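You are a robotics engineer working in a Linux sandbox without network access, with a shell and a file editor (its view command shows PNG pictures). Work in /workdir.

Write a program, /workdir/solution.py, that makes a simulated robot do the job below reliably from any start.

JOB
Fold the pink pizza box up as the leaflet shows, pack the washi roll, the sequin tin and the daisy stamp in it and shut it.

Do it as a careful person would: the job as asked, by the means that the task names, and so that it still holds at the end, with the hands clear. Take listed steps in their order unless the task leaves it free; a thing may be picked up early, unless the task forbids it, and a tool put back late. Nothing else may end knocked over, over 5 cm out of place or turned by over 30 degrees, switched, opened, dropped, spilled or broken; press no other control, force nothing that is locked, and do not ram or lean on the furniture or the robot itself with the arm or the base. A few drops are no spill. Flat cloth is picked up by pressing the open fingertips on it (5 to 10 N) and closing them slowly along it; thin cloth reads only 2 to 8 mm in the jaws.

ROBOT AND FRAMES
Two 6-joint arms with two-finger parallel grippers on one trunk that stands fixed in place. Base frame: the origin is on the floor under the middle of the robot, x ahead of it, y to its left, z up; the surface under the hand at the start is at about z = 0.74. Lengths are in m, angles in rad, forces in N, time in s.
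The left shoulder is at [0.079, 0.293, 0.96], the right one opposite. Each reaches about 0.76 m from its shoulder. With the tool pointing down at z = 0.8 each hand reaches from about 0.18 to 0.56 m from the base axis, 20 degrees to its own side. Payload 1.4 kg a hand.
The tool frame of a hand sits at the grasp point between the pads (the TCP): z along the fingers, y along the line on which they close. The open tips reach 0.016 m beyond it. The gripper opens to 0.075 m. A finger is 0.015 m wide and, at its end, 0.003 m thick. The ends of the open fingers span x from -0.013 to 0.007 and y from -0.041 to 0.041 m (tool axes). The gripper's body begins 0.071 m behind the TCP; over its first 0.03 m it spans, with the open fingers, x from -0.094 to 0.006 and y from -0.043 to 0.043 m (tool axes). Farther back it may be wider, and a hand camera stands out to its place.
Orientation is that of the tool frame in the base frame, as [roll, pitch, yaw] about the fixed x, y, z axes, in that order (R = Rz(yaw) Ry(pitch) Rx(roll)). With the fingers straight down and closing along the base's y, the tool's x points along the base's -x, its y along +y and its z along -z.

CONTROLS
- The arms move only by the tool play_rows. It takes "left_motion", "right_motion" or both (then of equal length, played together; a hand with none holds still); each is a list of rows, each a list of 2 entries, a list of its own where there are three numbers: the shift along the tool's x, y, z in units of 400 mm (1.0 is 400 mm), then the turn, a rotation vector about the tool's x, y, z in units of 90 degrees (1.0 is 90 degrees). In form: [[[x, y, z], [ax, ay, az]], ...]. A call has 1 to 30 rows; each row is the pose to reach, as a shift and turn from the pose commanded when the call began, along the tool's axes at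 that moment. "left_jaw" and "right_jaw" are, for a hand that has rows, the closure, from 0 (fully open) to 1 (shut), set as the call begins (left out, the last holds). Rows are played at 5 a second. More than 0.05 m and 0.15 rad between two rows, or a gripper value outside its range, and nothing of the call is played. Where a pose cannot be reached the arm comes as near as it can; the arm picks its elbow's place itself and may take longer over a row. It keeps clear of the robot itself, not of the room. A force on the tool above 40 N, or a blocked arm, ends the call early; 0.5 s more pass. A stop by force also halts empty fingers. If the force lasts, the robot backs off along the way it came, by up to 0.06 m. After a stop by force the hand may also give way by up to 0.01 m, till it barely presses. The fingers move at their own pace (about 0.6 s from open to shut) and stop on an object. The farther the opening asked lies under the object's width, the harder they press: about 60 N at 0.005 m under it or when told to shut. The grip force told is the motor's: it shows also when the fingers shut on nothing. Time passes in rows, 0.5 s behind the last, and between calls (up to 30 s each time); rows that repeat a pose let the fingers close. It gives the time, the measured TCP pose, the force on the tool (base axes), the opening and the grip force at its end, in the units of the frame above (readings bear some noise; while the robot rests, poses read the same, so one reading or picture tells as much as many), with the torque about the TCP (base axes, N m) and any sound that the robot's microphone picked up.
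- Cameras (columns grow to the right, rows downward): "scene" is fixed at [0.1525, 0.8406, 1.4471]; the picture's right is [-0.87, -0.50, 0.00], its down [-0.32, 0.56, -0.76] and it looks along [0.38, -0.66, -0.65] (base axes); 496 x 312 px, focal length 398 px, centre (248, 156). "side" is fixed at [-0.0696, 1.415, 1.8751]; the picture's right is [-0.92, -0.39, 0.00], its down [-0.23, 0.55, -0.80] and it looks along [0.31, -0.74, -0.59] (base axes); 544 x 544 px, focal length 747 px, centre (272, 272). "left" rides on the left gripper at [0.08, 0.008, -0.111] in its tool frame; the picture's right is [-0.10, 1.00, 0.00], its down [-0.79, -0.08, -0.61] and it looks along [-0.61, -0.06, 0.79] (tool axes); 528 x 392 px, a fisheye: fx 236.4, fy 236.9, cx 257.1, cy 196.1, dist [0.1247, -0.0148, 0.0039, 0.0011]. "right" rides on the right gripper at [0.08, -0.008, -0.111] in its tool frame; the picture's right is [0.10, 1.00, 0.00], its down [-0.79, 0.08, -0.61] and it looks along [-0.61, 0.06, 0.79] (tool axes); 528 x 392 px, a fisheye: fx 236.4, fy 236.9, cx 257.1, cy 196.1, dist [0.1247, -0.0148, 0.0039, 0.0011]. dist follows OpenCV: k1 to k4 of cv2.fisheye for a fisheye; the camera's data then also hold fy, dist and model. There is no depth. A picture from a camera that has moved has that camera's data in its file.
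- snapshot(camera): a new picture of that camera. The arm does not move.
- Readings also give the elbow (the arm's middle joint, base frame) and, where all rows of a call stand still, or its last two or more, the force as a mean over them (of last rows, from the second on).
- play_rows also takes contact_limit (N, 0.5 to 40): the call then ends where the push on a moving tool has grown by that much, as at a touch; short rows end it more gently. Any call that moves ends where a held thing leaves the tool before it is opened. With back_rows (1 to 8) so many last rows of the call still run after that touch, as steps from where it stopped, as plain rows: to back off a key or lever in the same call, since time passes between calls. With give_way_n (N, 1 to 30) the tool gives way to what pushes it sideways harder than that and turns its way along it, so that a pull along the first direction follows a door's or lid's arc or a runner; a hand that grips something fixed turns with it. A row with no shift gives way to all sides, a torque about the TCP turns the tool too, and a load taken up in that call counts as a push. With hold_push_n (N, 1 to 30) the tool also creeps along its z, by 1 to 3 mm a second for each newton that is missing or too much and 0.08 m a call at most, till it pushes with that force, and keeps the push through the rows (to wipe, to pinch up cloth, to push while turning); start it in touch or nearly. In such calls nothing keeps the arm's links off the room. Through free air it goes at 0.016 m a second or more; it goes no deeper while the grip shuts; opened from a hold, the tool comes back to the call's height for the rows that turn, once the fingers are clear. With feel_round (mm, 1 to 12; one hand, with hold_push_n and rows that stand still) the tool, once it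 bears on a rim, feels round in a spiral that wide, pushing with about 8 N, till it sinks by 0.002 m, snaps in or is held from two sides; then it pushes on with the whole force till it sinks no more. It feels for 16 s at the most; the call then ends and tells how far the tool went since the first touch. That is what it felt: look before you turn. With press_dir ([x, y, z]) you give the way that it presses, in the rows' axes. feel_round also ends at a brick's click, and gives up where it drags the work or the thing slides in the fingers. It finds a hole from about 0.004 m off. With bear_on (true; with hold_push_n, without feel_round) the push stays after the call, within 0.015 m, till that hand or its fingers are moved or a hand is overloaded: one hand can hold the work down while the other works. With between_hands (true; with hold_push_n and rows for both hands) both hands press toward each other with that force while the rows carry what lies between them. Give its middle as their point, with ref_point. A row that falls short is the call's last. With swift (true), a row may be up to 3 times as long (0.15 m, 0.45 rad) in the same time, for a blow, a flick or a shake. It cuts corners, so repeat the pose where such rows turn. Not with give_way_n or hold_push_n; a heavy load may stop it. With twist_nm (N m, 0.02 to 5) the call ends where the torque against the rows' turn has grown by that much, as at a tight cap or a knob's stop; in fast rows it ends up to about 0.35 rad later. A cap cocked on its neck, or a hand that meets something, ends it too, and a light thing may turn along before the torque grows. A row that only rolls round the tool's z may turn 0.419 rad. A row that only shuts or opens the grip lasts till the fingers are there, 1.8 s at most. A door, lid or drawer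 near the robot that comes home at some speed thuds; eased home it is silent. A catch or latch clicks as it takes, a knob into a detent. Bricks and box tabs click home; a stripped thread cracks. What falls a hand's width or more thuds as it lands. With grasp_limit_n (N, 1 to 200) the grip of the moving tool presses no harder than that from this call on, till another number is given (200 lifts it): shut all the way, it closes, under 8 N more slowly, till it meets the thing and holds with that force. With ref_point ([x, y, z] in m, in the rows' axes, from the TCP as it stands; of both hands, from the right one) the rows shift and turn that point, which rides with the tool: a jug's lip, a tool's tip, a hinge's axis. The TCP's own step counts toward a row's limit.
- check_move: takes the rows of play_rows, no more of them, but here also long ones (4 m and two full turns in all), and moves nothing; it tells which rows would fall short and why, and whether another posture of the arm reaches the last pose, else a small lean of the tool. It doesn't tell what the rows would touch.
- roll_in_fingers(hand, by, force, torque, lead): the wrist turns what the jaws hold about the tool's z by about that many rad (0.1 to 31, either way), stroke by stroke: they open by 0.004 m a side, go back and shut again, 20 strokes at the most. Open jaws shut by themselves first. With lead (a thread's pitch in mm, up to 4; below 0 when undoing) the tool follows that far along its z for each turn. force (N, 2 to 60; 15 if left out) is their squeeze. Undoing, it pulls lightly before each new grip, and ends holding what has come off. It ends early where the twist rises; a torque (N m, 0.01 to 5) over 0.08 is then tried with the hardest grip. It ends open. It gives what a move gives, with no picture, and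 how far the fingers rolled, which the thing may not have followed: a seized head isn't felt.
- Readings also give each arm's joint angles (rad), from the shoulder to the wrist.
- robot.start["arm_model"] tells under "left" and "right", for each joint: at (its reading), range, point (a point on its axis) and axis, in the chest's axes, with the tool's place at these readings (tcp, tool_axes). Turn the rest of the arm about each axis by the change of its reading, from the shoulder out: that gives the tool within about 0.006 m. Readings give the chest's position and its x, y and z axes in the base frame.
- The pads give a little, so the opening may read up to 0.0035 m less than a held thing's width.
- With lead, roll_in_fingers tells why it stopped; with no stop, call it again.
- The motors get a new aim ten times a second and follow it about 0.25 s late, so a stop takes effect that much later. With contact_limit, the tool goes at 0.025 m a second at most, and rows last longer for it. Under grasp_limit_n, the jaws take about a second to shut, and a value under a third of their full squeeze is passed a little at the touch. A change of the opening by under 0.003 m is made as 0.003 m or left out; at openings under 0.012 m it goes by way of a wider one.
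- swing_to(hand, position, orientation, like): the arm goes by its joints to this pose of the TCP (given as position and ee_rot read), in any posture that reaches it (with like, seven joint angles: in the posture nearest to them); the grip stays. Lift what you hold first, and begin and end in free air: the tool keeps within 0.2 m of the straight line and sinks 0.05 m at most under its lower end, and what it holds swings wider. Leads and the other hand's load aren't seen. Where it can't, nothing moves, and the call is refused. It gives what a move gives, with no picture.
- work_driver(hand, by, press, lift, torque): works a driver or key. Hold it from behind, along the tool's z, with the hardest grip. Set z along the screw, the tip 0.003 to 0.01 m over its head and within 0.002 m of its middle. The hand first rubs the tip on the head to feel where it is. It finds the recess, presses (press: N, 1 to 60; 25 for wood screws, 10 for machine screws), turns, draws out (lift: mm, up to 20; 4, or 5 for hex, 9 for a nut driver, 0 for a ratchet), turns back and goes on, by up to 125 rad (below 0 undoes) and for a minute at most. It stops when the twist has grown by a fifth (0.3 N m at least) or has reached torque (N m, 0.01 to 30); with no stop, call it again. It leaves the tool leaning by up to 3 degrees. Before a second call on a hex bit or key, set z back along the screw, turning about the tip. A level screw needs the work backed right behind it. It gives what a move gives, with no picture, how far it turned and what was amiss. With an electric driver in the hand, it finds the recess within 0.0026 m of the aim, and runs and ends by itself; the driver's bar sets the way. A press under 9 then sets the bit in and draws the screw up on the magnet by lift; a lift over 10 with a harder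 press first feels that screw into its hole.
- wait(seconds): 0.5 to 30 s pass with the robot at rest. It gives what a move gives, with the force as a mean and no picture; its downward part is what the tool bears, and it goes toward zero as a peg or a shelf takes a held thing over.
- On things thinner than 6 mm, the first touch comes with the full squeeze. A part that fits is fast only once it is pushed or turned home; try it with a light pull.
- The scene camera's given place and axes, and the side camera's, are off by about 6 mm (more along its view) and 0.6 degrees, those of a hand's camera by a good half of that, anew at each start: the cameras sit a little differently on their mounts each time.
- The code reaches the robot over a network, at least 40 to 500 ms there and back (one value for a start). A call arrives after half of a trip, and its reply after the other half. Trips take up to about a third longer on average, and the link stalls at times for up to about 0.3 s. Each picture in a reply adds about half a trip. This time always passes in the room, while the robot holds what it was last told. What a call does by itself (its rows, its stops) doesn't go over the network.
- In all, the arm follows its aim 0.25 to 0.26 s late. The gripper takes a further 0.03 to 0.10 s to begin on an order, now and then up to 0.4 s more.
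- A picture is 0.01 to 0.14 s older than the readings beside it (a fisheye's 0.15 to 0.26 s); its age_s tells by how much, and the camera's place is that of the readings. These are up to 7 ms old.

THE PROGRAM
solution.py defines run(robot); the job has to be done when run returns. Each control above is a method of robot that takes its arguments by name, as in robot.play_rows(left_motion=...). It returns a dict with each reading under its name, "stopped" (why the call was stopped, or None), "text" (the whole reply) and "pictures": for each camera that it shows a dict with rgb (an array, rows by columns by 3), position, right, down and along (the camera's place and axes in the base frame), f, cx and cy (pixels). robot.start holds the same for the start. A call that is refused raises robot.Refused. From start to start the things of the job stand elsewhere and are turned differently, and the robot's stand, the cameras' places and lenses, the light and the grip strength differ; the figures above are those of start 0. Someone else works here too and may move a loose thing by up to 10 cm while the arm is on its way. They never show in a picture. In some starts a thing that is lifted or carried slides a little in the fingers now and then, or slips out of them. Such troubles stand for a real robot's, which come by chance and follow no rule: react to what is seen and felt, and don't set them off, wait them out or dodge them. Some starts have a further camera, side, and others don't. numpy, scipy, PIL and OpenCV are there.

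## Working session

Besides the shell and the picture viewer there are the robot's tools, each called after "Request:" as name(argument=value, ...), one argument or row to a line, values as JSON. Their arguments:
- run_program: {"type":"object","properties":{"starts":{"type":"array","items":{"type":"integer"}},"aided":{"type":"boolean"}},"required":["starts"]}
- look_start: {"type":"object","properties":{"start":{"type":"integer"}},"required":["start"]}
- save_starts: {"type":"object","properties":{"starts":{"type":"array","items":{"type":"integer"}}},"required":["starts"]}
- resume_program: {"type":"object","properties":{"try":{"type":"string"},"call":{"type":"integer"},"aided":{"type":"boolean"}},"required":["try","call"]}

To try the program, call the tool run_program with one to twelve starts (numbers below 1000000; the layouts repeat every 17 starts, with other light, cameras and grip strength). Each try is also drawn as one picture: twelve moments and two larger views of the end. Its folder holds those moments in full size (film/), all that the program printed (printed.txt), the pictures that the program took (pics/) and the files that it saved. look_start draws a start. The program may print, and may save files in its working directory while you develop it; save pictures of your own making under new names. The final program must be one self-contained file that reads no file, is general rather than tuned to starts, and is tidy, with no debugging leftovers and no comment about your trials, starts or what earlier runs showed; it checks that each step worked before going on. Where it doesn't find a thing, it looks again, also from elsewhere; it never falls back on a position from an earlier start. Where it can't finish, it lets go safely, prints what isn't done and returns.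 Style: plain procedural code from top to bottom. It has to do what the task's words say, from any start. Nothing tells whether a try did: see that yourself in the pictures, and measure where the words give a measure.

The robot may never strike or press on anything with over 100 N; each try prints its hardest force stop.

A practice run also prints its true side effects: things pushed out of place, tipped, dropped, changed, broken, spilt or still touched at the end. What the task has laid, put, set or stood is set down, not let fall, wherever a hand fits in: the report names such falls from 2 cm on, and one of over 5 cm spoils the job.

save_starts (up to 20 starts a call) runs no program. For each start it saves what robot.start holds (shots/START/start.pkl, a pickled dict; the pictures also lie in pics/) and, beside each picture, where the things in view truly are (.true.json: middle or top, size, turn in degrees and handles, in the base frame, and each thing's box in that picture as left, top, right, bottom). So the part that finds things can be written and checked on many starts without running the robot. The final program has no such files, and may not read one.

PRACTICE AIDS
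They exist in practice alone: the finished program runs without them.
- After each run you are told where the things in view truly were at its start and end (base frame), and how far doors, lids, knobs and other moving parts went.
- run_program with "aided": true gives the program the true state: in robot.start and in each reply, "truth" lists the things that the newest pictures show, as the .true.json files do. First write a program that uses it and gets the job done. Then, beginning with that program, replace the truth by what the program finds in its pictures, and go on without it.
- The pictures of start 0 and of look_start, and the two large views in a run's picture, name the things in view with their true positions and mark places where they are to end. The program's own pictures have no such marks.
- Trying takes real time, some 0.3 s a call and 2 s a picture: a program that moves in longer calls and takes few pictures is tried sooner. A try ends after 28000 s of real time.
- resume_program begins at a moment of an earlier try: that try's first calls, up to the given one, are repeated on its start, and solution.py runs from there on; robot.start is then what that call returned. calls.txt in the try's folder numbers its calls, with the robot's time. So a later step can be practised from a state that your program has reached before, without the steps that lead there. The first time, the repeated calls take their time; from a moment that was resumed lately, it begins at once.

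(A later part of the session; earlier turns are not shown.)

```bash
cd /workdir && cat src/50_see.py src/60_hand.py src/62_look.py src/65_drag.py
```

```text
# ---------------------------------------------------------------- seeing

OPEN_TIPS = np.array([[0.006, -0.0386, 0], [0.006, 0.0386, 0]])


def project(picture, points):
    """Pixels of points given in the camera's frame."""
    x, y, z = np.moveaxis(points, -1, 0)
    if picture.get("model") == "fisheye":
        off = np.hypot(x, y) + 1e-12
        scale = fisheye_radius(picture, np.arctan2(off, z)) / off
    else:
        scale = 1 / np.maximum(z, 1e-6)
    return np.stack([picture["cx"] + picture["f"] * x * scale,
                     picture["cy"] + picture.get("fy", picture["f"]) * y * scale], -1)


def fisheye_radius(picture, angle):
    return angle * np.polyval([*picture["dist"][::-1], 1], angle ** 2)


def rays(picture, pixels):
    """Directions, in the camera's frame, through pixels."""
    x = (pixels[..., 0] - picture["cx"]) / picture["f"]
    y = (pixels[..., 1] - picture["cy"]) / picture.get("fy", picture["f"])
    off = np.hypot(x, y) + 1e-12
    if picture.get("model") == "fisheye":
        angles = np.linspace(0, 1.6, 800)
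        angle = np.interp(off, fisheye_radius(picture, angles), angles)
    else:
        angle = np.arctan(off)
    return np.stack([x / off * np.sin(angle), y / off * np.sin(angle), np.cos(angle)], -1)


def take(rig, camera):
    """A picture, with what is needed to tell where it was taken from."""
    shot = SimpleNamespace(camera=camera, picture=ask(rig, "snapshot", camera=camera)["pictures"][camera])
    if camera in HANDS:
        shot.arm = read_joints(rig, camera), rig.heading[camera], rig.push[camera]
        shot.mount = rig.mount[camera]
    shot.rgb = shot.picture["rgb"].astype(np.float32) + 2
    shot.pink = np.log(shot.rgb[..., 2] / shot.rgb[..., 1])
    shot.red = np.log(shot.rgb[..., 0] / shot.rgb[..., 1])
    shot.bright = np.log(shot.rgb.mean(-1))
    magenta = gaussian_filter(shot.pink + shot.red, 1)
    card, wood = (magenta > 0.2) & (shot.pink < 0.2), (magenta < -0.04) & (shot.pink < -0.18)
    shot.votes = (shot.bright > 3.8) * (1.0 * card - wood)
    return shot


def camera_pose(x, shot):
    if shot.camera in HANDS:
        return true_tip(x, shot.camera, *shot.arm) @ shot.mount @ nudge(x[SLOT[shot.camera, "mount"]])
    return given_camera(shot.picture) @ nudge(x[SLOT[shot.camera]])


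def camera_slots(shot):
    if shot.camera in HANDS:
        return np.concatenate([SLOT[shot.camera, name] for name in ARM_ERRORS])
    return SLOT[shot.camera]


def sample(image, pixels):
    return map_coordinates(image, [pixels[..., 1], pixels[..., 0]], order=1, cval=np.nan)


def slopes(function, x, slots):
    """A function's value and its derivatives by some of the unknowns."""
    value = function(x)
    matrix = np.zeros((len(value), len(x)))
    for slot in slots:
        moved = x.copy()
        moved[slot] += 1e-6
        matrix[:, slot] = (function(moved) - value) / 1e-6
    return value, matrix


def kalman(x, cov, matrix, misses, weights):
    """Update with misses = measured - predicted, each weighed by one over its variance."""
    information = (matrix * weights[:, None]).T @ matrix
    cov = np.linalg.solve(np.eye(len(x)) + cov @ information, cov)
    cov = (cov + cov.T) / 2
    return x + cov @ matrix.T @ (weights * misses), cov


def find_fingertip(shot, near):
    """The pixel of the dark point of a finger, or None."""
    u, v = np.round(near).astype(int) - (18, 16)
    window = cv2.resize(np.exp(shot.bright[v:v + 40, u:u + 36]), None, fx=4, fy=4, interpolation=cv2.INTER_CUBIC)
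    dark, light = np.percentile(window[-40:], 10), np.median(window[:60])
    if light < 1.8 * dark:
        return None
    _, labels, stats, _ = cv2.connectedComponentsWithStats((window < (dark + light) / 2).astype(np.uint8))
    rows, columns = np.nonzero(labels == 1 + stats[1:, cv2.CC_STAT_AREA].argmax())
    top = rows < rows.min() + 8
    if rows.min() == 0 or np.ptp(columns[top]) > 32:
        return None
    return np.array([u + (columns[top].mean() + 0.5) / 4 - 0.5, v + rows.min() / 4 - 0.5])


def fit_fingertips(rig, shot):
    """Learn from the open fingers how the hand's camera sits. True if both tips were seen."""
    slot = SLOT[shot.camera, "mount"]

    def pixels(x):
        return project(shot.picture, apply(inverse(shot.mount @ nudge(x[slot])), OPEN_TIPS)).ravel()

    expected, matrix = slopes(pixels, rig.x, slot)
    found = [find_fingertip(shot, near) for near in expected.reshape(2, 2)]
    if any(tip is None for tip in found):
        return False
    rig.x, rig.cov = kalman(rig.x, rig.cov, matrix, np.ravel(found) - expected, np.full(4, 0.5 ** -2))
    return True


def edge_places(x, points, which):
    stack = np.array(list(placed_panels(x).values()))[which]
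    return np.einsum("nij,nj->ni", stack[:, :3, :3], points) + stack[:, :3, 3]


def silhouette(x, shot):
    """The edge samples on the box's outline in a picture: panel, point, pixel, outward normal, free width."""
    camera, panels = camera_pose(x, shot), placed_panels(x)
    back = inverse(camera)
    rots = np.array(list(panels.values()))[EDGE_PANEL, :3, :3]
    places = edge_places(x, EDGE_POINT, EDGE_PANEL)
    along = np.einsum("nij,nj->ni", rots, EDGE_ALONG)
    across = np.cross(along, places - camera[:3, 3])
    across /= np.linalg.norm(across, axis=1)[:, None]
    across *= np.sign((across * np.cross(along, rots[:, :, 2])).sum(1))[:, None]
    points = EDGE_POINT + np.outer(np.sign((across * rots[:, :, 2]).sum(1)), Z) * BOARD / 2
    places = edge_places(x, points, EDGE_PANEL)
    pixels = project(shot.picture, apply(back, places))
    ahead = project(shot.picture, apply(back, places + along * 1e-4)) - pixels
    normals = np.c_[ahead[:, 1], -ahead[:, 0]] / (np.linalg.norm(ahead, axis=1)[:, None] + 1e-12)
    normals *= np.sign((normals * (project(shot.picture, apply(back, places + across * 1e-4)) - pixels)).sum(1))[:, None]
    height, width = shot.pink.shape
    keep = (pixels > 3).all(1) & (pixels < (width - 4, height - 4)).all(1) & (apply(back, places)[:, 2] > 0.02)
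    for offset in (0.7, 2.5, 5):
        ways = rays(shot.picture, pixels + offset * normals) @ camera[:3, :3].T
        keep &= first_hit(panels, camera[:3, 3], ways)[1] < 0
    return EDGE_PANEL[keep], points[keep], pixels[keep], normals[keep]


def find_edges(shot, pixels, normals, reach):
    """How far along each normal the pink ends (nan where it doesn't)."""
    steps = np.arange(-reach.max() - 3, reach.max() + 3.1, 0.5)
    line = pixels[:, None] + steps[:, None] * normals[:, None]
    sideways = np.c_[normals[:, 1], -normals[:, 0]][:, None]
    pink, red, bright = (sum(sample(image, line + k * sideways) for k in (-1.5, 0, 1.5)) / 3
                         for image in (shot.pink, shot.red, shot.bright))
    fall = (pink[:, :-4] - pink[:, 4:])[:, 4:-4]
    steps = steps[6:-6]
    plausible = ((bright[:, 12:] > bright[:, :-12] - 0.7) & (bright[:, :-12] > bright[:, 12:] - 1.3)
                 & (red[:, :-12] > red[:, 12:] - 0.03) & (np.abs(steps) <= reach[:, None]))
    score = np.nan_to_num(np.where(plausible, fall, 0)) * (1 - 0.3 * (steps / reach[:, None]) ** 2)
    rows, best = np.arange(len(pixels)), np.clip(score.argmax(1), 1, len(steps) - 2)
    a, b, c = fall[rows, best - 1], fall[rows, best], fall[rows, best + 1]
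    peak = (score[rows, best] > 0.08) & (b >= a) & (b >= c)
    return np.where(peak, steps[best] + 0.25 * (a - c) / (a - 2 * b + c - 1e-9), np.nan)


def fit_box(rig, shot):
    """Update the filter from the box's outline in a picture. Gives the share of the outline in view that fitted."""
    slots = np.concatenate([camera_slots(shot), SLOT["box"], HINGE_SLOTS])
    x, cov = rig.x, rig.cov
    for widest in (36, 24, 14, 8, 5, 3, 3):
        which, points, pixels, normals = silhouette(x, shot)
        if len(pixels) < 10:
            return 0.0

        def outward(state):
            seen = apply(inverse(camera_pose(state, shot)), edge_places(state, points, which))
            return (project(shot.picture, seen) * normals).sum(1)

        _, matrix = slopes(outward, x, slots)
        reach = np.clip(3 * np.sqrt(np.einsum("ni,ij,nj->n", matrix, rig.cov, matrix)), 3, widest)
        offsets = find_edges(shot, pixels, normals, reach)
        found = np.isfinite(offsets)
        misses = np.nan_to_num(offsets) + matrix @ (x - rig.x)
        left = np.nan_to_num(offsets)
        for scale in (0.5, 0.3, 0.2):
            weights = found / (1 + (left / np.maximum(scale * reach, 0.7)) ** 2) ** 2 / (0.6 + reach / 8) ** 2
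            x, cov = kalman(rig.x, rig.cov, matrix, misses, weights)
            left = misses - matrix @ (x - rig.x)
    fitted, in_view = found & (np.abs(left) < 1.2), np.abs(sample(shot.votes, pixels - 2.5 * normals)) > 0.5
    share = fitted.sum() / max((fitted | in_view).sum(), 0.5 * len(fitted), 60)
    if share > 0.3:
        rig.x, rig.cov = x, cov
    return share
# ---------------------------------------------------------------- placing a hand

def hand_pose(hand, at, pointing, closing):
    """Fingertips at a place, pointing one way and closing along another; the wrist the easier way round."""
    z = unit(pointing)
    y = unit(closing - (closing @ z) * z)
    choices = [pose(at, np.array([np.cross(s * y, z), s * y, z]).T) for s in (1, -1)]
    return max(choices, key=lambda tip: joint_room(hand, tip))


def easy_pose(hand, at, tilt=None, roll=0.0):
    """Fingertips at a place, tilted away from the shoulder (by default as reach asks) and rolled about the fingers."""
    out = np.asarray(at) - arm_base(hand)
    if tilt is None:
        tilt = np.interp(np.hypot(out[0], out[1]), [0.25, 0.42, 0.55, 0.64], [0, 12, 27, 42])
    return pose(at, turn(Z, np.arctan2(out[1], out[0])) @ turn(Y, -tilt * DEG) @ turn(Z, roll * DEG) @ DOWN)


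def pressing_pose(hand, spot):
    """Shut fingers standing on a spot with their lower corner."""
    return easy_pose(hand, spot) @ pose((-0.006, 0, 0))


def parked(hand):
    return easy_pose(hand, (0.3, 0.45 if hand == "left" else -0.28, 0.93), 0)


HAND_BALLS = np.array([[-8, 0, -15, 18], [-25, 0, -45, 32], [-25, 20, -85, 40], [-25, -20, -85, 40], [-70, 20, -85, 38],
                       [-70, -20, -85, 38], [-44, 0, -135, 32], [-44, 0, -185, 36], [25, 0, -142, 20],
                       [55, 0, -142, 20], [86, 0, -138, 22]]) * MM


def arm_balls(hand, tip):
    """Middles and radii of balls that cover a hand and its forearm."""
    places, rots, _ = links(hand, joints_for(hand, tip))
    arm = [places[4] + rots[3][:, 0] * 0.06] + list(np.linspace(places[2], places[3], 6))
    return np.vstack([apply(tip, HAND_BALLS[:, :3]), arm]), np.r_[HAND_BALLS[:, 3], np.full(len(arm), 0.045)]


def arm_gap(left, right):
    """The free distance between the two arms, given as balls."""
    return (np.linalg.norm(left[0][:, None] - right[0], axis=2) - left[1][:, None] - right[1]).min()


def hand_gap(tip, points, gap=0.0):
    """The least free distance between the fingers, with the body behind them, and some points."""
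    x, y, z = apply(inverse(tip), points).T
    wedge = np.max([z, x - 0.006, (z - x - 0.006) * 0.7, np.abs(y) - np.minimum(gap / 2 + 0.002 - 0.42 * z, 0.048 + gap / 4),
                    -0.1 - x, -0.11 - z], axis=0)
    balls = HAND_BALLS[6:]
    return min(wedge.min(), (np.linalg.norm(np.c_[x, y, z][:, None] - balls[:, :3], axis=2) - balls[:, 3]).min())
# ---------------------------------------------------------------- looking

CELL = 0.004
GOOD_FIT = 0.5


def face_points(x):
    """Points spread evenly over all panels, in the box's frame."""
    panels = panel_poses(dict(zip(HINGES, x[HINGE_SLOTS])))
    grid = np.mgrid[-120:121:12, -163:281:12, :1].reshape(3, -1).T * MM
    points = []
    for name, outline in OUTLINES.items():
        contour = outline[:, :2].astype(np.float32)
        points += [apply(panels[name], p) for p in grid if cv2.pointPolygonTest(contour, tuple(p[:2]), False) >= 0]
    return np.array(points)


def box_votes(x, shot, places):
    """For places in the room: 1 where the picture shows pink there, -1 where it shows wood, else 0."""
    seen = apply(inverse(camera_pose(x, shot)), places)
    return np.nan_to_num(sample(shot.votes, project(shot.picture, seen))) * (seen[..., 2] > 0.02)


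def search_box(rig, shots, reach, swing):
    """Try all places within a reach and a turn of the believed one, and take the one that is most pink."""
    here, points = rig.x[SLOT["box"]].copy(), face_points(rig.x)
    half, margin = int(reach / CELL), int(0.33 / CELL)
    steps = np.arange(-half - margin, half + margin + 1) * CELL
    grid = np.stack(np.meshgrid(here[0] + steps, here[1] + steps, [TABLE], indexing="ij"), -1)[:, :, 0]
    levels = np.round(points[:, 2] / 0.008).astype(int)
    maps = {level: sum(box_votes(rig.x, shot, grid + Z * level * 0.008) for shot in shots).astype(np.float32)
            for level in set(levels)}
    best = (-np.inf, here)
    for yaw in here[2] + np.arange(-swing, swing + 1e-6, 2.5 * DEG):
        cells = np.round(points @ turn(Z, yaw).T / CELL).astype(int) + margin
        total = sum(maps[level][i:i + 2 * half + 1, j:j + 2 * half + 1] for level, (i, j, _) in zip(levels, cells))
        i, j = np.unravel_index(total.argmax(), total.shape)
        if total[i, j] > best[0]:
            best = (total[i, j], [here[0] + (i - half) * CELL, here[1] + (j - half) * CELL, yaw])
    if best[0] > 0.2 * len(points):
        forget(rig, "box", [0.008, 0.008, 0.05], best[1])


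def covered(x, shots):
    """The pink pixels less the wooden ones that the box would cover in the pictures."""
    places, total = edge_places(x, EDGE_POINT, EDGE_PANEL), 0
    for shot in shots:
        pixels = np.clip(project(shot.picture, apply(inverse(camera_pose(x, shot)), places)), -2000, 2000)
        mask = np.zeros(shot.votes.shape, np.uint8)
        for number in range(len(PANELS)):
            cv2.fillPoly(mask, [np.round(pixels[EDGE_PANEL == number]).astype(np.int32)], 1)
        total += shot.votes[mask > 0].sum()
    return total


def search_crease(rig, shots, hinge):
    """Try a crease at all angles. True if one far from the believed angle explains the pictures better."""
    believed = crease(rig, hinge)
    best = max(range(0, 130, 4), key=lambda angle: covered(bent(rig, {hinge: angle}), shots) - 5 * abs(angle - believed))
    if abs(best - believed) > 8:
        forget(rig, hinge, 4 * DEG, best * DEG)
    return abs(best - believed) > 8


def fit_all(rig, shots, creases, search=None):
    """Fit the box in pictures, with some creases in doubt, perhaps after a search (its reach and turn).

    Where a step has named shapes that the box may have taken, the best is kept. Nothing is learnt unless it fits well."""
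    guesses = []
    for shape in rig.shapes or [{}]:
        guess = SimpleNamespace(x=rig.x.copy(), cov=rig.cov.copy())
        for hinge, angle in shape.items():
            forget(guess, hinge, (1.5 if angle == 90 else 6) * DEG, angle * DEG)
        if search:
            search_box(guess, shots, *search)
        guesses.append(guess)
    guesses = sorted(guesses, key=lambda guess: covered(guess.x, shots))[-3:]
    for guess in guesses:
        guess.shares = [fit_box(guess, shot) for shot in shots]
        if any([search_crease(guess, shots, hinge) for hinge in creases]):
            guess.shares = [fit_box(guess, shot) for shot in shots]
    best = max(guesses, key=lambda guess: sum(guess.shares))
    if max(best.shares) < GOOD_FIT:
        return False
    rig.x, rig.cov, rig.shapes = best.x, best.cov, []
    return True


def look(rig, *cameras, creases=(), moved=0.004):
    """Find the box in new pictures: where it is believed to be or, failing that, round about."""
    loosen(rig, "box", np.array([1, 1, 6]) * moved)
    for hinge in creases:
        loosen(rig, hinge, 4 * DEG)
    shots = [take(rig, camera) for camera in cameras]
    if moved < 0.02 and fit_all(rig, shots, creases):
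        return
    shots += [take(rig, camera) for camera in rig.fixed_cameras if camera not in cameras]
    if not fit_all(rig, shots, creases, (0.14, 0.8)):
        raise Trouble("the box wasn't where it was looked for")


def look_from(rig, height=0.14, creases=(), moved=0.004, **places):
    """Open the hands, take them to some places and find the box with their cameras."""
    travel(rig, height, {hand: 0 for hand in places}, **{hand: easy_pose(hand, at) for hand, at in places.items()})
    look(rig, *places, creases=creases, moved=moved)


def find_box(rig, creases=()):
    """Search the whole table for the box, with the hands out of the way and then from other places."""
    forget(rig, "floor", 0.1 * DEG, 0)
    for left, right in (((0.3, 0.45, 0.95), (0.3, -0.2, 0.95)), ((0.3, 0.3, 1.02), (0.3, -0.05, 1.02))):
        travel(rig, 0.21, {"left": 0, "right": 0}, left=easy_pose("left", left, 0), right=easy_pose("right", right, 0))
        shots = [take(rig, camera) for camera in (*rig.fixed_cameras, *HANDS)]
        rig.x[SLOT["box"]] = 0.42, 0.18, 0
        if fit_all(rig, shots, creases, (0.3, np.pi)):
            return True
    raise Trouble("the box is nowhere to be seen")


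def learn_arms(rig):
    """Show each hand's camera the box from several postures, which tells that arm's errors."""
    for hand in ("right", "left"):
        for tilt, roll, height in ((20, 0, 0.16), (30, -60, 0.10), (35, 50, 0.08), (25, 0, 0.07)):
            middle = box_pose(rig.x)[:3, 3]
            out = middle - arm_base(hand)
            spot = middle - unit(out * [1, 1, 0]) * max(0.06, np.hypot(out[0], out[1]) - 0.52)
            spot[0] = max(spot[0], 0.3)
            travel(rig, 0.07, **{hand: easy_pose(hand, spot + Z * height, tilt, roll)})
            if height > 0.15:
                fit_fingertips(rig, take(rig, hand))
            look(rig, hand, moved=0)
        travel(rig, **{hand: parked(hand)})
    return True
# ---------------------------------------------------------------- sliding the flat blank about

TRAY_LINE, LEAFLET_LINE, EDGE_LINE = 0.075, 0.64, 0.30
DRAG_PUSH = 5.0
DRAG_SPOTS = np.array([(0, y, 2.8) for y in (-140, -95, -45, 0, 45, 93, 140, 185, 225)]
                      + [(x, y, 2.8) for x in (-95, 95) for y in (-45, 0, 45)]) * MM


def frame_at(place):
    return pose((place[0], place[1], TABLE), turn(Z, place[2]))


def slide_path(rig, way):
    """Places (x, y, yaw) along a way: first away from the tray and the leaflet, then round, then in."""
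    here = rig.x[SLOT["box"]].copy()
    corners = apply(inverse(box_pose(rig.x)), edge_places(rig.x, EDGE_POINT, EDGE_PANEL))
    marks = [here]
    for place in np.linspace(here, here + way, int(abs(way[2]) / 0.1) + 2):
        spread = apply(frame_at(place), corners)
        marks.append(place + [min(LEAFLET_LINE - spread[:, 0].max(), 0), max(TRAY_LINE - spread[:, 1].min(), 0), 0])
    places = [here]
    for place in np.vstack([np.linspace(a, b, 50) for a, b in zip(marks, marks[1:])]):
        if np.linalg.norm((place - places[-1]) * [1, 1, 0.15]) > 0.008:
            places.append(place)
    return places[1:19]


def pick_spots(rig, places):
    """The spots for the two hands that take the box farthest along the places, and how far that is."""
    frames = [box_pose(rig.x)] + [frame_at(place) for place in places]
    balls = {hand: [] for hand in HANDS}
    for hand in HANDS:
        for spot in DRAG_SPOTS:
            balls[hand].append([])
            for frame in frames:
                at = apply(frame, spot)
                tip = pressing_pose(hand, at)
                if at[0] < EDGE_LINE or joint_room(hand, tip) < 0.1:
                    break
                balls[hand][-1].append(arm_balls(hand, tip))
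    best = (0, 0, None, None)
    for left, left_balls in zip(DRAG_SPOTS, balls["left"]):
        for right, right_balls in zip(DRAG_SPOTS, balls["right"]):
            gaps = [arm_gap(a, b) for a, b in zip(left_balls, right_balls)]
            count = np.argmax(np.array(gaps + [0]) < 0.035) - 1
            apart = np.linalg.norm(left - right)
            if apart > 0.11 and (count, -abs(apart - 0.2)) > best[:2]:
                best = (count, -abs(apart - 0.2), left, right)
    if best[0] < 1:
        raise Trouble("the box lies where the two hands can't slide it")
    return {"left": best[2], "right": best[3]}, best[0]


def slide_once(rig, way):
    """Press on the blank with both hands and slide it along a way as far as they can go. It lags behind them."""
    places = slide_path(rig, way + np.clip(0.5 * way, (-0.03, -0.03, -0.2), (0.03, 0.03, 0.2)))
    chosen, count = pick_spots(rig, places)
    frames = [box_pose(rig.x)] + [frame_at(place) for place in places[:count]]
    down = {hand: pressing_pose(hand, apply(frames[0], spot)) for hand, spot in chosen.items()}
    travel(rig, jaws={"left": 1, "right": 1}, **{hand: shifted(tip, 0.015 * Z) for hand, tip in down.items()})
    follow(rig, {hand: between(rig.aim[hand], tip, 0.004) for hand, tip in down.items()})
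    bear(rig, left=-DRAG_PUSH * Z, right=-DRAG_PUSH * Z)
    paths, pushes = {}, {}
    for hand, spot in chosen.items():
        track = np.array([apply(frame, spot) for frame in frames])
        moves = np.diff(track, axis=0)
        paths[hand] = [pressing_pose(hand, at) for at in track[1:]]
        pushes[hand] = DRAG_PUSH * (0.6 * moves / (np.linalg.norm(moves, axis=1)[:, None] + 0.001) - Z)
    follow(rig, paths, pushes)
    bear(rig, left=-DRAG_PUSH * Z, right=-DRAG_PUSH * Z)
    bear(rig, left=NO_PUSH, right=NO_PUSH)
    follow(rig, {hand: between(rig.aim[hand], raised(hand, rig.aim[hand], 0.11), 0.012) for hand in HANDS},
           jaws={"left": 0, "right": 0})
    rig.x[SLOT["box"]] += 0.7 * (places[count - 1] - rig.x[SLOT["box"]])
    look(rig, "left", "right", moved=0.03)


def slide_to(rig, place):
    for _ in range(12):
        way = way_to(rig, place)
        if np.hypot(way[0], way[1]) < 0.018 and abs(way[2]) < 7 * DEG:
            return
        slide_once(rig, way)
    raise Trouble("the blank doesn't follow the fingers")
```

```bash
cd /workdir && cat src/70_fold.py src/75_goods.py
```

```text
# ---------------------------------------------------------------- working on panels

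JAW_SPAN = 0.075
SET_SHARE = 0.59


def jaw_for(gap):
    return 1 - gap / JAW_SPAN


def states(a, b, step=4 * DEG):
    """The box's states on the way from a (left out) to b."""
    change = np.abs(b - a)
    count = int(max(change[HINGE_SLOTS].max() / step, (change[SLOT["box"]] / (0.01, 0.01, 0.06)).max())) + 1
    return np.linspace(a, b, count + 1)[1:]


def grip_on(panel, at, pointing, side, depth=0.0):
    """A hand's pose on a panel, in the flat blank's frame (mm); side tells which way round the hand is."""
    z = unit([*pointing, 0])
    axes = np.array([np.cross(side * Z, z), side * Z, z]).T
    return SimpleNamespace(panel=panel, pose=pose(np.array([*at, depth]) * MM, axes))


def gripping(x, grip):
    return placed_panels(x)[grip.panel] @ grip.pose


def backed(tip, distance):
    return tip @ pose((0, 0, -distance))


def bend(rig, grips, angles, place=None, push=None):
    """With hands that pinch its panels, take the box to new crease angles and perhaps to another place."""
    way = states(rig.x, bent(rig, angles, place))
    pushes = None if push is None else {hand: push for hand in grips}
    follow(rig, {hand: [gripping(x, grip) for x in way] for hand, grip in grips.items()}, pushes, rest=2)
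    rig.x[SLOT["box"]], rig.x[HINGE_SLOTS] = way[-1][SLOT["box"]], way[-1][HINGE_SLOTS]


def set_jaw(rig, hand, gap, rows=5, force=200):
    follow(rig, {hand: [rig.aim[hand]]}, jaws={hand: jaw_for(gap)}, rest=rows, grasp_limit_n=force)


def shut_on_card(rig, hand):
    set_jaw(rig, hand, 0)
    if rig.reply[hand + "_finger_gap"] < 0.0008:
        raise Trouble("the card wasn't between the fingers")


def pinch(rig, hand, grip, height=0.09, from_above=False):
    """Come at a panel's edge, along the fingers or from above, and shut them on it."""
    tip = gripping(rig.x, grip)
    travel(rig, height, jaws={hand: jaw_for(0.04)}, **{hand: shifted(tip, 0.04 * Z) if from_above else backed(tip, 0.04)})
    go(rig, hand, tip, step=0.006)
    shut_on_card(rig, hand)


def let_go(rig, hand, back=0.04):
    bear(rig, **{hand: NO_PUSH})
    set_jaw(rig, hand, 0.03, 3)
    go(rig, hand, reachable(hand, backed(rig.aim[hand], back)), step=0.01)


def hold_down(rig, hand, spot, force, lean=0):
    """Press shut fingers on a spot (mm, in the box's frame), the wrist leaning toward the box's back."""
    tip = pressing_pose(hand, on_box(rig, *spot, 2.8))
    tip[:3, :3] = turn(box_pose(rig.x)[:3, 0], -lean * DEG) @ tip[:3, :3]
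    travel(rig, jaws={hand: 1}, **{hand: shifted(tip, 0.015 * Z)})
    go(rig, hand, tip, step=0.004)
    bear(rig, **{hand: -force * Z})


def lift_off(rig, hand, height=0.09):
    bear(rig, **{hand: NO_PUSH})
    go(rig, hand, raised(hand, rig.aim[hand], height), step=0.012)


def shovel(hand, at, inward, lean, gap=0.0):
    """The hand leaning back from a level direction, with its lower fingertip at a place."""
    pointing = inward * np.sin(lean * DEG) - Z * np.cos(lean * DEG)
    upward = inward * np.cos(lean * DEG) + Z * np.sin(lean * DEG)
    return hand_pose(hand, at + upward * gap / 2, pointing, upward)


def felt(rig, hand, point, height):
    """Learn from a touch that a point of the hand is at a known height."""
    arm = read_joints(rig, hand), rig.heading[hand], rig.push[hand]
    slots = np.concatenate([SLOT[hand, name] for name in ARM_ERRORS])
    expected, matrix = slopes(lambda x: apply(true_tip(x, hand, *arm), point)[2:], rig.x, slots)
    loosen(rig, (hand, "drift"), [0, 0, 0.003, 0, 0, 0])
    rig.x, rig.cov = kalman(rig.x, rig.cov, matrix, height - expected, np.array([0.0005 ** -2]))


def get_under(rig, hand, edge, inward):
    """Raise a flat edge by friction with one corner of a fingertip, and swing the other corner under it.

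    The other hand, which holds the box down, braces it against the push."""
    gap, other = 0.03, "left" if hand == "right" else "right"
    held = rig.push[other]
    plain = shovel(hand, edge, inward, 20, gap)[:3, :3]
    along = np.cross(Z, inward)
    corner = np.array([-0.006, -np.sign(plain[:, 1] @ inward) * gap / 2, 0])
    side = np.sign(plain[:, 0] @ along)

    def placed(ahead, up, roll, yaw, lean=0):
        rot = turn(along, -lean * DEG) @ turn(Z, side * yaw * DEG) @ turn(inward, -side * roll * DEG) @ plain
        return pose(edge + (ahead * inward + up * Z) * MM - rot @ corner, rot)

    travel(rig, jaws={hand: jaw_for(gap)}, **{hand: placed(-14, 14, 0, 15)})
    go(rig, hand, placed(-12, 0, 0, 15), step=0.005, push=-4 * Z, rest=2)
    felt(rig, hand, corner, TABLE + 0.001)
    bear(rig, **{other: held - 4 * inward})
    go(rig, hand, placed(0, 0, 0, 15), step=0.003, push=4 * inward - 3 * Z)
    marks = np.array([[0, 0, 0, 0, 15, 0, 4, -3], [3, 0, 0, 0, 15, 0, 7.5, -2], [12, 0, 15, 20, 15, 0, 7.5, 0],
                      [20, 0, 15, 20, -20, 0, 7.5, 0], [27, 5, 15, 20, -20, 30, 3, 0], [29, 10, 15, 20, -20, 30, 2, 0]])
    rows = np.array([np.interp(np.arange(1, 30), marks[:, 0], column) for column in marks.T[1:]]).T
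    follow(rig, {hand: [placed(*row[:5]) for row in rows]}, {hand: rows[:, 5:] @ [inward, Z]})
    bear(rig, **{other: held})


def outer_face(x, panel, spot):
    """The place of a spot (mm, in the flat blank's frame) on a panel's outer face, and the way into that face."""
    frame = placed_panels(x)[panel]
    return apply(frame, (spot[0] * MM, spot[1] * MM, -BOARD / 2)), frame[:3, 2]


def sweep(rig, hand, panel, spots, angles, inward, leans, force, gap=0.035):
    """Push a panel round with the lower fingertip on its outer face, from a first spot and lean to a last."""
    way = states(rig.x, bent(rig, angles))
    path, pushes = [], []
    for k, (x, spot, lean) in enumerate(zip(way, np.linspace(spots[0], spots[-1], len(way)), np.linspace(*leans, len(way)))):
        at, normal = outer_face(x, panel, spot)
        path.append(shovel(hand, at, inward, lean, gap))
        pushes.append(rig.push[hand] + (force * normal - rig.push[hand]) * min((k + 1) / 3, 1))
    follow(rig, {hand: path}, {hand: pushes}, {hand: jaw_for(gap)})
    rig.x[HINGE_SLOTS] = way[-1][HINGE_SLOTS]


def reach_of(rig, hand, grip, hinge, angle):
    """How far toward an angle a hand can turn a panel in one grip."""
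    reached = crease(rig, hinge)
    for x in states(rig.x, bent(rig, {hinge: angle})):
        if joint_room(hand, gripping(x, grip)) < 0.05:
            break
        reached = float(x[SLOT[hinge][0]]) / DEG
    return reached


def side_grip(hand, side, marks, slant=0):
    """A hand's grip on the middle of a side, the way round that suits some states of the box best."""
    sign = -1 if "left" in side else 1
    grips = [grip_on(side, (sign * 108, 0), (-sign, np.tan(slant * DEG)), way) for way in (1, -1)]
    return max(grips, key=lambda grip: min(joint_room(hand, gripping(x, grip)) for x in marks))


def take_by_side(rig, *places):
    """Pinch the left side and slide the box by it through some places."""
    grip = side_grip("left", "left side", [rig.x] + [bent(rig, {}, place) for place in places])
    pinch(rig, "left", grip)
    lifted = SimpleNamespace(panel=grip.panel, pose=backed(grip.pose, 0.002))
    for place in places:
        bend(rig, {"left": lifted}, {}, place)
# ---------------------------------------------------------------- the goods
# A thing's place is (x, y, yaw). Its colour weighs the logarithms of red, green and blue.

FOOT = TABLE + 0.0035
COMPASS = np.array([(np.cos(a), np.sin(a), 0) for a in np.arange(32) * np.pi / 16])


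def round_thing(width, height, colour, slot):
    return SimpleNamespace(outline=COMPASS * width / 2, normals=COMPASS, height=height, colour=colour, slot=slot, round=True)


def block(length, width, height, colour, slot):
    normals = np.repeat(COMPASS[::8], 8, 0)
    outline = (normals + np.cross(Z, normals) * np.tile(np.linspace(-0.9, 0.9, 8), 4)[:, None]) * (length / 2, width / 2, 0)
    return SimpleNamespace(outline=outline, normals=normals, height=height, colour=colour, slot=slot, round=False)


GOODS = {"washi roll": round_thing(0.044, 0.016, (-1, 1, 0), (0, 36)),
         "sequin tin": round_thing(0.046, 0.017, (0, -1, 1), (-28, -12)),
         "daisy stamp": block(0.048, 0.032, 0.018, (0, 1, -1), (32, -12))}


def seen_at(rig, shot, image, places):
    """What an image made from a picture holds at places in the room (nan out of view)."""
    seen = apply(inverse(camera_pose(rig.x, shot)), places)
    return np.where(seen[..., 2] > 0.02, sample(image, project(shot.picture, seen)), np.nan)


def spot_thing(rig, shot, name):
    """Search a picture for a thing's top: a ring of its colour or, for the stamp, a lone patch of wood or a print on it.

    Gives the best match's score and spot."""
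    thing = GOODS[name]
    grid = np.mgrid[0.1:0.74:0.002, -0.48:0.38:0.002, :1].transpose(1, 2, 3, 0)[:, :, 0] + Z * (FOOT + 0.75 * thing.height)
    colour, bright = (gaussian_filter(seen_at(rig, shot, image, grid), 0.8) for image in (np.log(shot.rgb) @ thing.colour, shot.bright))

    def ring(image, radius):
        shifts = np.round(COMPASS[::4, :2] * radius / 0.002).astype(int)
        return np.array([np.roll(image, shift, (0, 1))[20:-20, 20:-20] for shift in shifts])

    around, lit = ring(colour, 0.038), ring(bright, 0.016).mean(0) > 3.3
    if thing.round:
        inside = np.sort([*ring(colour, 0.016), *ring(colour, 0.019)], 0)
        score = lit * np.minimum(inside[4], inside.mean(0) - np.median(around, 0))
    else:
        def print_on(image):
            border = ring(image, 0.014)
            return np.mean([ring(image, 0.003), ring(image, 0.007)], (0, 1)) - (border[:4] + border[4:]).max(0) / 2

        wood = ring(colour, 0.012)
        even = (np.ptp(wood, 0) < 0.15) & (wood.min(0) > 0.2) & (ring(bright, 0.007).min(0) > np.nanmedian(bright) - 0.9)
        printed = even * np.maximum(np.minimum(2.5 * print_on(colour), 1.5 * print_on(-bright)), 0)
        beyond = np.sort(np.where(ring(bright, 0.038) > 3.6, around, 1), 0)[6]
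        score = printed + lit * np.clip(np.minimum(wood.mean(0) - beyond, 2 * wood.mean(0) - 0.3), 0, None)
    spots, score = grid[20:-20, 20:-20, :2], np.nan_to_num(score)
    best = np.unravel_index(score.argmax(), score.shape)
    return score[best], spots[best]


def fit_thing(rig, shot, thing, near):
    """The place near a spot at which the thing's outline lies on the sharpest change from its colour, and that change."""
    logs = gaussian_filter(np.log(shot.rgb), (0.7, 0.7, 0))
    colour, camera = logs @ thing.colour, camera_pose(rig.x, shot)[:3, 3]
    place = np.array([*near, 0.0])
    for reach, swing, band in ((0.014, 90 * DEG, 0.0035), (0.004, 12 * DEG, 0.002), (0.0012, 3 * DEG, 0.0015)):
        shifts = np.mgrid[-1:1:9j, -1:1:9j, :1].reshape(3, -1).T * reach + (*place[:2], FOOT)
        best = -np.inf
        for yaw in [0] if thing.round else place[2] + np.linspace(-swing, swing, 19):
            outline, normals = thing.outline @ turn(Z, yaw).T, thing.normals @ turn(Z, yaw).T
            far_side = ((camera - shifts.mean(0) - outline) * normals).sum(1) < 0
            rim = shifts[:, None] + outline + np.outer(far_side, Z) * thing.height
            change = [seen_at(rig, shot, image, rim - band * normals) - seen_at(rig, shot, image, rim + band * normals)
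                      for image in (colour, logs.mean(-1))]
            steps = np.nan_to_num(np.clip(change[0], -0.2, 1.5) + 0.2 * np.minimum(np.abs(change[1]), 0.4))
            k = steps.mean(1).argmax()
            if steps[k].mean() > best:
                best, found, sharpness = steps[k].mean(), np.array([*shifts[k, :2], yaw]), np.percentile(steps[k], 30)
        place = found
    return place, sharpness


def see_things(rig, cameras, names):
    """Note the places of things that show in new pictures, each from its best view. Gives their names."""
    shots, seen = [take(rig, camera) for camera in cameras], []
    for name in names:
        sightings = []
        for shot in shots:
            score, near = spot_thing(rig, shot, name)
            guesses = [(near, -1)] if score > 0.2 else []
            if name in rig.things and (not guesses or np.linalg.norm(near - rig.things[name][:2]) > 0.012):
                guesses.append((rig.things[name][:2], 0.06))
            for guess, least in guesses:
                place, sharpness = fit_thing(rig, shot, GOODS[name], guess)
                if sharpness > least:
                    sightings.append(((sharpness + 0.02) / (0.1 + np.linalg.norm(guess - camera_pose(rig.x, shot)[:2, 3])), place))
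        if sightings:
            rig.things[name] = max(sightings, key=lambda sighting: sighting[0])[1]
            seen.append(name)
    return seen


def look_for(rig, name):
    """Look for a thing with the left camera over the box and the right one at several places over the table."""
    for at in (0.33, -0.16, 0.96), (0.44, -0.28, 0.92), (0.42, -0.02, 0.92), (0.3, -0.33, 0.94), (0.33, 0.06, 0.89):
        travel(rig, 0.12, {"left": 0, "right": 0}, left=easy_pose("left", (0.31, 0.37, 1.0), 0), right=easy_pose("right", at, 8))
        if name in see_things(rig, HANDS, GOODS):
            return
    raise Trouble(f"the {name} is nowhere to be seen")


def top_outline(name, place):
    return GOODS[name].outline @ turn(Z, place[2]).T + (place[0], place[1], FOOT + GOODS[name].height)


def room_in_box(rig, name, place):
    """How far a thing at a place keeps from where the wings and the flap come down, and from the back."""
    x, y, _ = apply(inverse(box_pose(rig.x)), top_outline(name, place)).T
    return min(0.069 - np.abs(x).max(), y.min() + 0.047, 0.065 - y.max())


def slanted(place, heading, tilt):
    """The fingertips on the ground at a place, tilted toward a heading, with the jaws' line level."""
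    return pose((place[0], place[1], FOOT + 0.0035), turn(Z, heading) @ turn(Y, -tilt * DEG) @ DOWN)


def ease_of(tip, gap, obstacles):
    """A mark for a pose of the right hand: its room among obstacles, and a little for its joints' room."""
    joints = min(joint_room("right", shifted(tip, rise * Z)) for rise in (0, 0.08))
    if joints < 0.15 or (apply(tip, HAND_BALLS[:, :3])[:, 0] - HAND_BALLS[:, 3]).min() < 0.17:
        return -1
    return min(hand_gap(tip, obstacles, gap), 0.008) + 0.004 * min(joints, 0.4)


def obstacles_for(rig, name):
    edges = edge_places(rig.x, EDGE_POINT, EDGE_PANEL)
    others = [top_outline(other, place) for other, place in rig.things.items() if other != name]
    return np.vstack([edges[edges[:, 2] > TABLE + 0.012], *others])


def choose_grasp(rig, name):
    """The best way to take a thing from outside: the hand's pose and tilt, the thing's width and its turn in the hand."""
    thing, place, obstacles = GOODS[name], rig.things[name], obstacles_for(rig, name)
    outward = np.arctan2(*(place[:2] - arm_base("right")[:2])[::-1])
    grasps = []
    for heading in outward + np.arange(-8, 9) * 15 * DEG if thing.round else place[2] + np.arange(4) * 90 * DEG:
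        width = 2 * (thing.outline @ turn(Z, heading - place[2])[:, 1]).max()
        for tilt in (22, 28, 33, 38):
            tip = slanted(place, heading, tilt)
            mark = ease_of(tip, width + 0.016, obstacles) + 0.002 * np.cos(heading - outward) - 0.0003 * abs(tilt - 29) - 0.2 * width
            grasps.append(SimpleNamespace(mark=mark, tip=tip, tilt=tilt, width=width, turned=place[2] - heading))
    best = max(grasps, key=lambda grasp: grasp.mark)
    if best.mark < -0.015:
        raise Trouble(f"the hand can't get at the {name}")
    return best


def choose_slot(rig, name, grasp):
    """The hand's pose for setting a held thing down in the box, as near its slot as there is room."""
    thing, obstacles, yaw = GOODS[name], obstacles_for(rig, name), rig.x[SLOT["box"]][2]
    others = [top_outline(other, place) for other, place in rig.things.items() if other != name] + [np.zeros((1, 3))]
    spots = sorted(np.mgrid[-48:49:4, -32:45:4].reshape(2, -1).T, key=lambda spot: np.linalg.norm(spot - thing.slot))
    best = (-0.03, None)
    for spot in spots:
        detour = 0.4 * np.linalg.norm(spot - thing.slot) * MM
        for heading in yaw + np.arange(-15, 121, 15) * DEG if 0.017 - detour > best[0] else ():
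            place = np.array([*on_box(rig, *spot, 0)[:2], heading + grasp.turned])
            beyond = np.vstack(others)[:, None] - top_outline(name, place)
            apart = (beyond * (thing.normals @ turn(Z, place[2]).T)).sum(2).max(1).min()
            room, tip = min(apart, room_in_box(rig, name, place), 0.007), slanted(place, heading, grasp.tilt)
            if room > 0.002:
                best = max(best, (room + ease_of(tip, grasp.width + 0.008, obstacles) - detour, tip), key=lambda pair: pair[0])
    if best[1] is None:
        raise Trouble(f"there is no room for the {name} in the box")
    return best[1]


def touch_down(rig, tip):
    go(rig, "right", shifted(tip, 0.012 * Z), step=0.008)
    go(rig, "right", tip, step=0.003, rest=2)


def pick_up(rig, name):
    """Hover over a thing till a last look finds it under the hand, and take it."""
    grasp = choose_grasp(rig, name)
    for _ in range(5):
        travel(rig, 0.085, {"right": 0}, right=shifted(grasp.tip, 0.05 * Z))
        if not see_things(rig, ["right"], [name]):
            look_for(rig, name)
        before, grasp = grasp, choose_grasp(rig, name)
        if len(between(before.tip, grasp.tip, 0.02, 0.3)) == 1:
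            break
    else:
        raise Trouble(f"the {name} doesn't show under the hand")
    choose_slot(rig, name, grasp)
    go(rig, "right", shifted(grasp.tip, 0.05 * Z), shifted(grasp.tip, 0.035 * Z), jaw=jaw_for(grasp.width + 0.016))
    touch_down(rig, grasp.tip)
    set_jaw(rig, "right", 0, 8, 15)
    if abs(rig.reply["right_finger_gap"] - grasp.width + 0.001) > 0.005:
        raise Trouble(f"the {name} wasn't squarely between the fingers")
    return grasp


def set_down(rig, name, grasp, tip):
    travel(rig, 0.085, right=shifted(tip, 0.07 * Z))
    touch_down(rig, tip)
    set_jaw(rig, "right", grasp.width + 0.008, 4)
    rig.things[name] = np.array([*tip[:2, 3], np.arctan2(tip[1, 2], tip[0, 2]) + grasp.turned])
    go(rig, "right", shifted(tip, 0.08 * Z), step=0.008)
```

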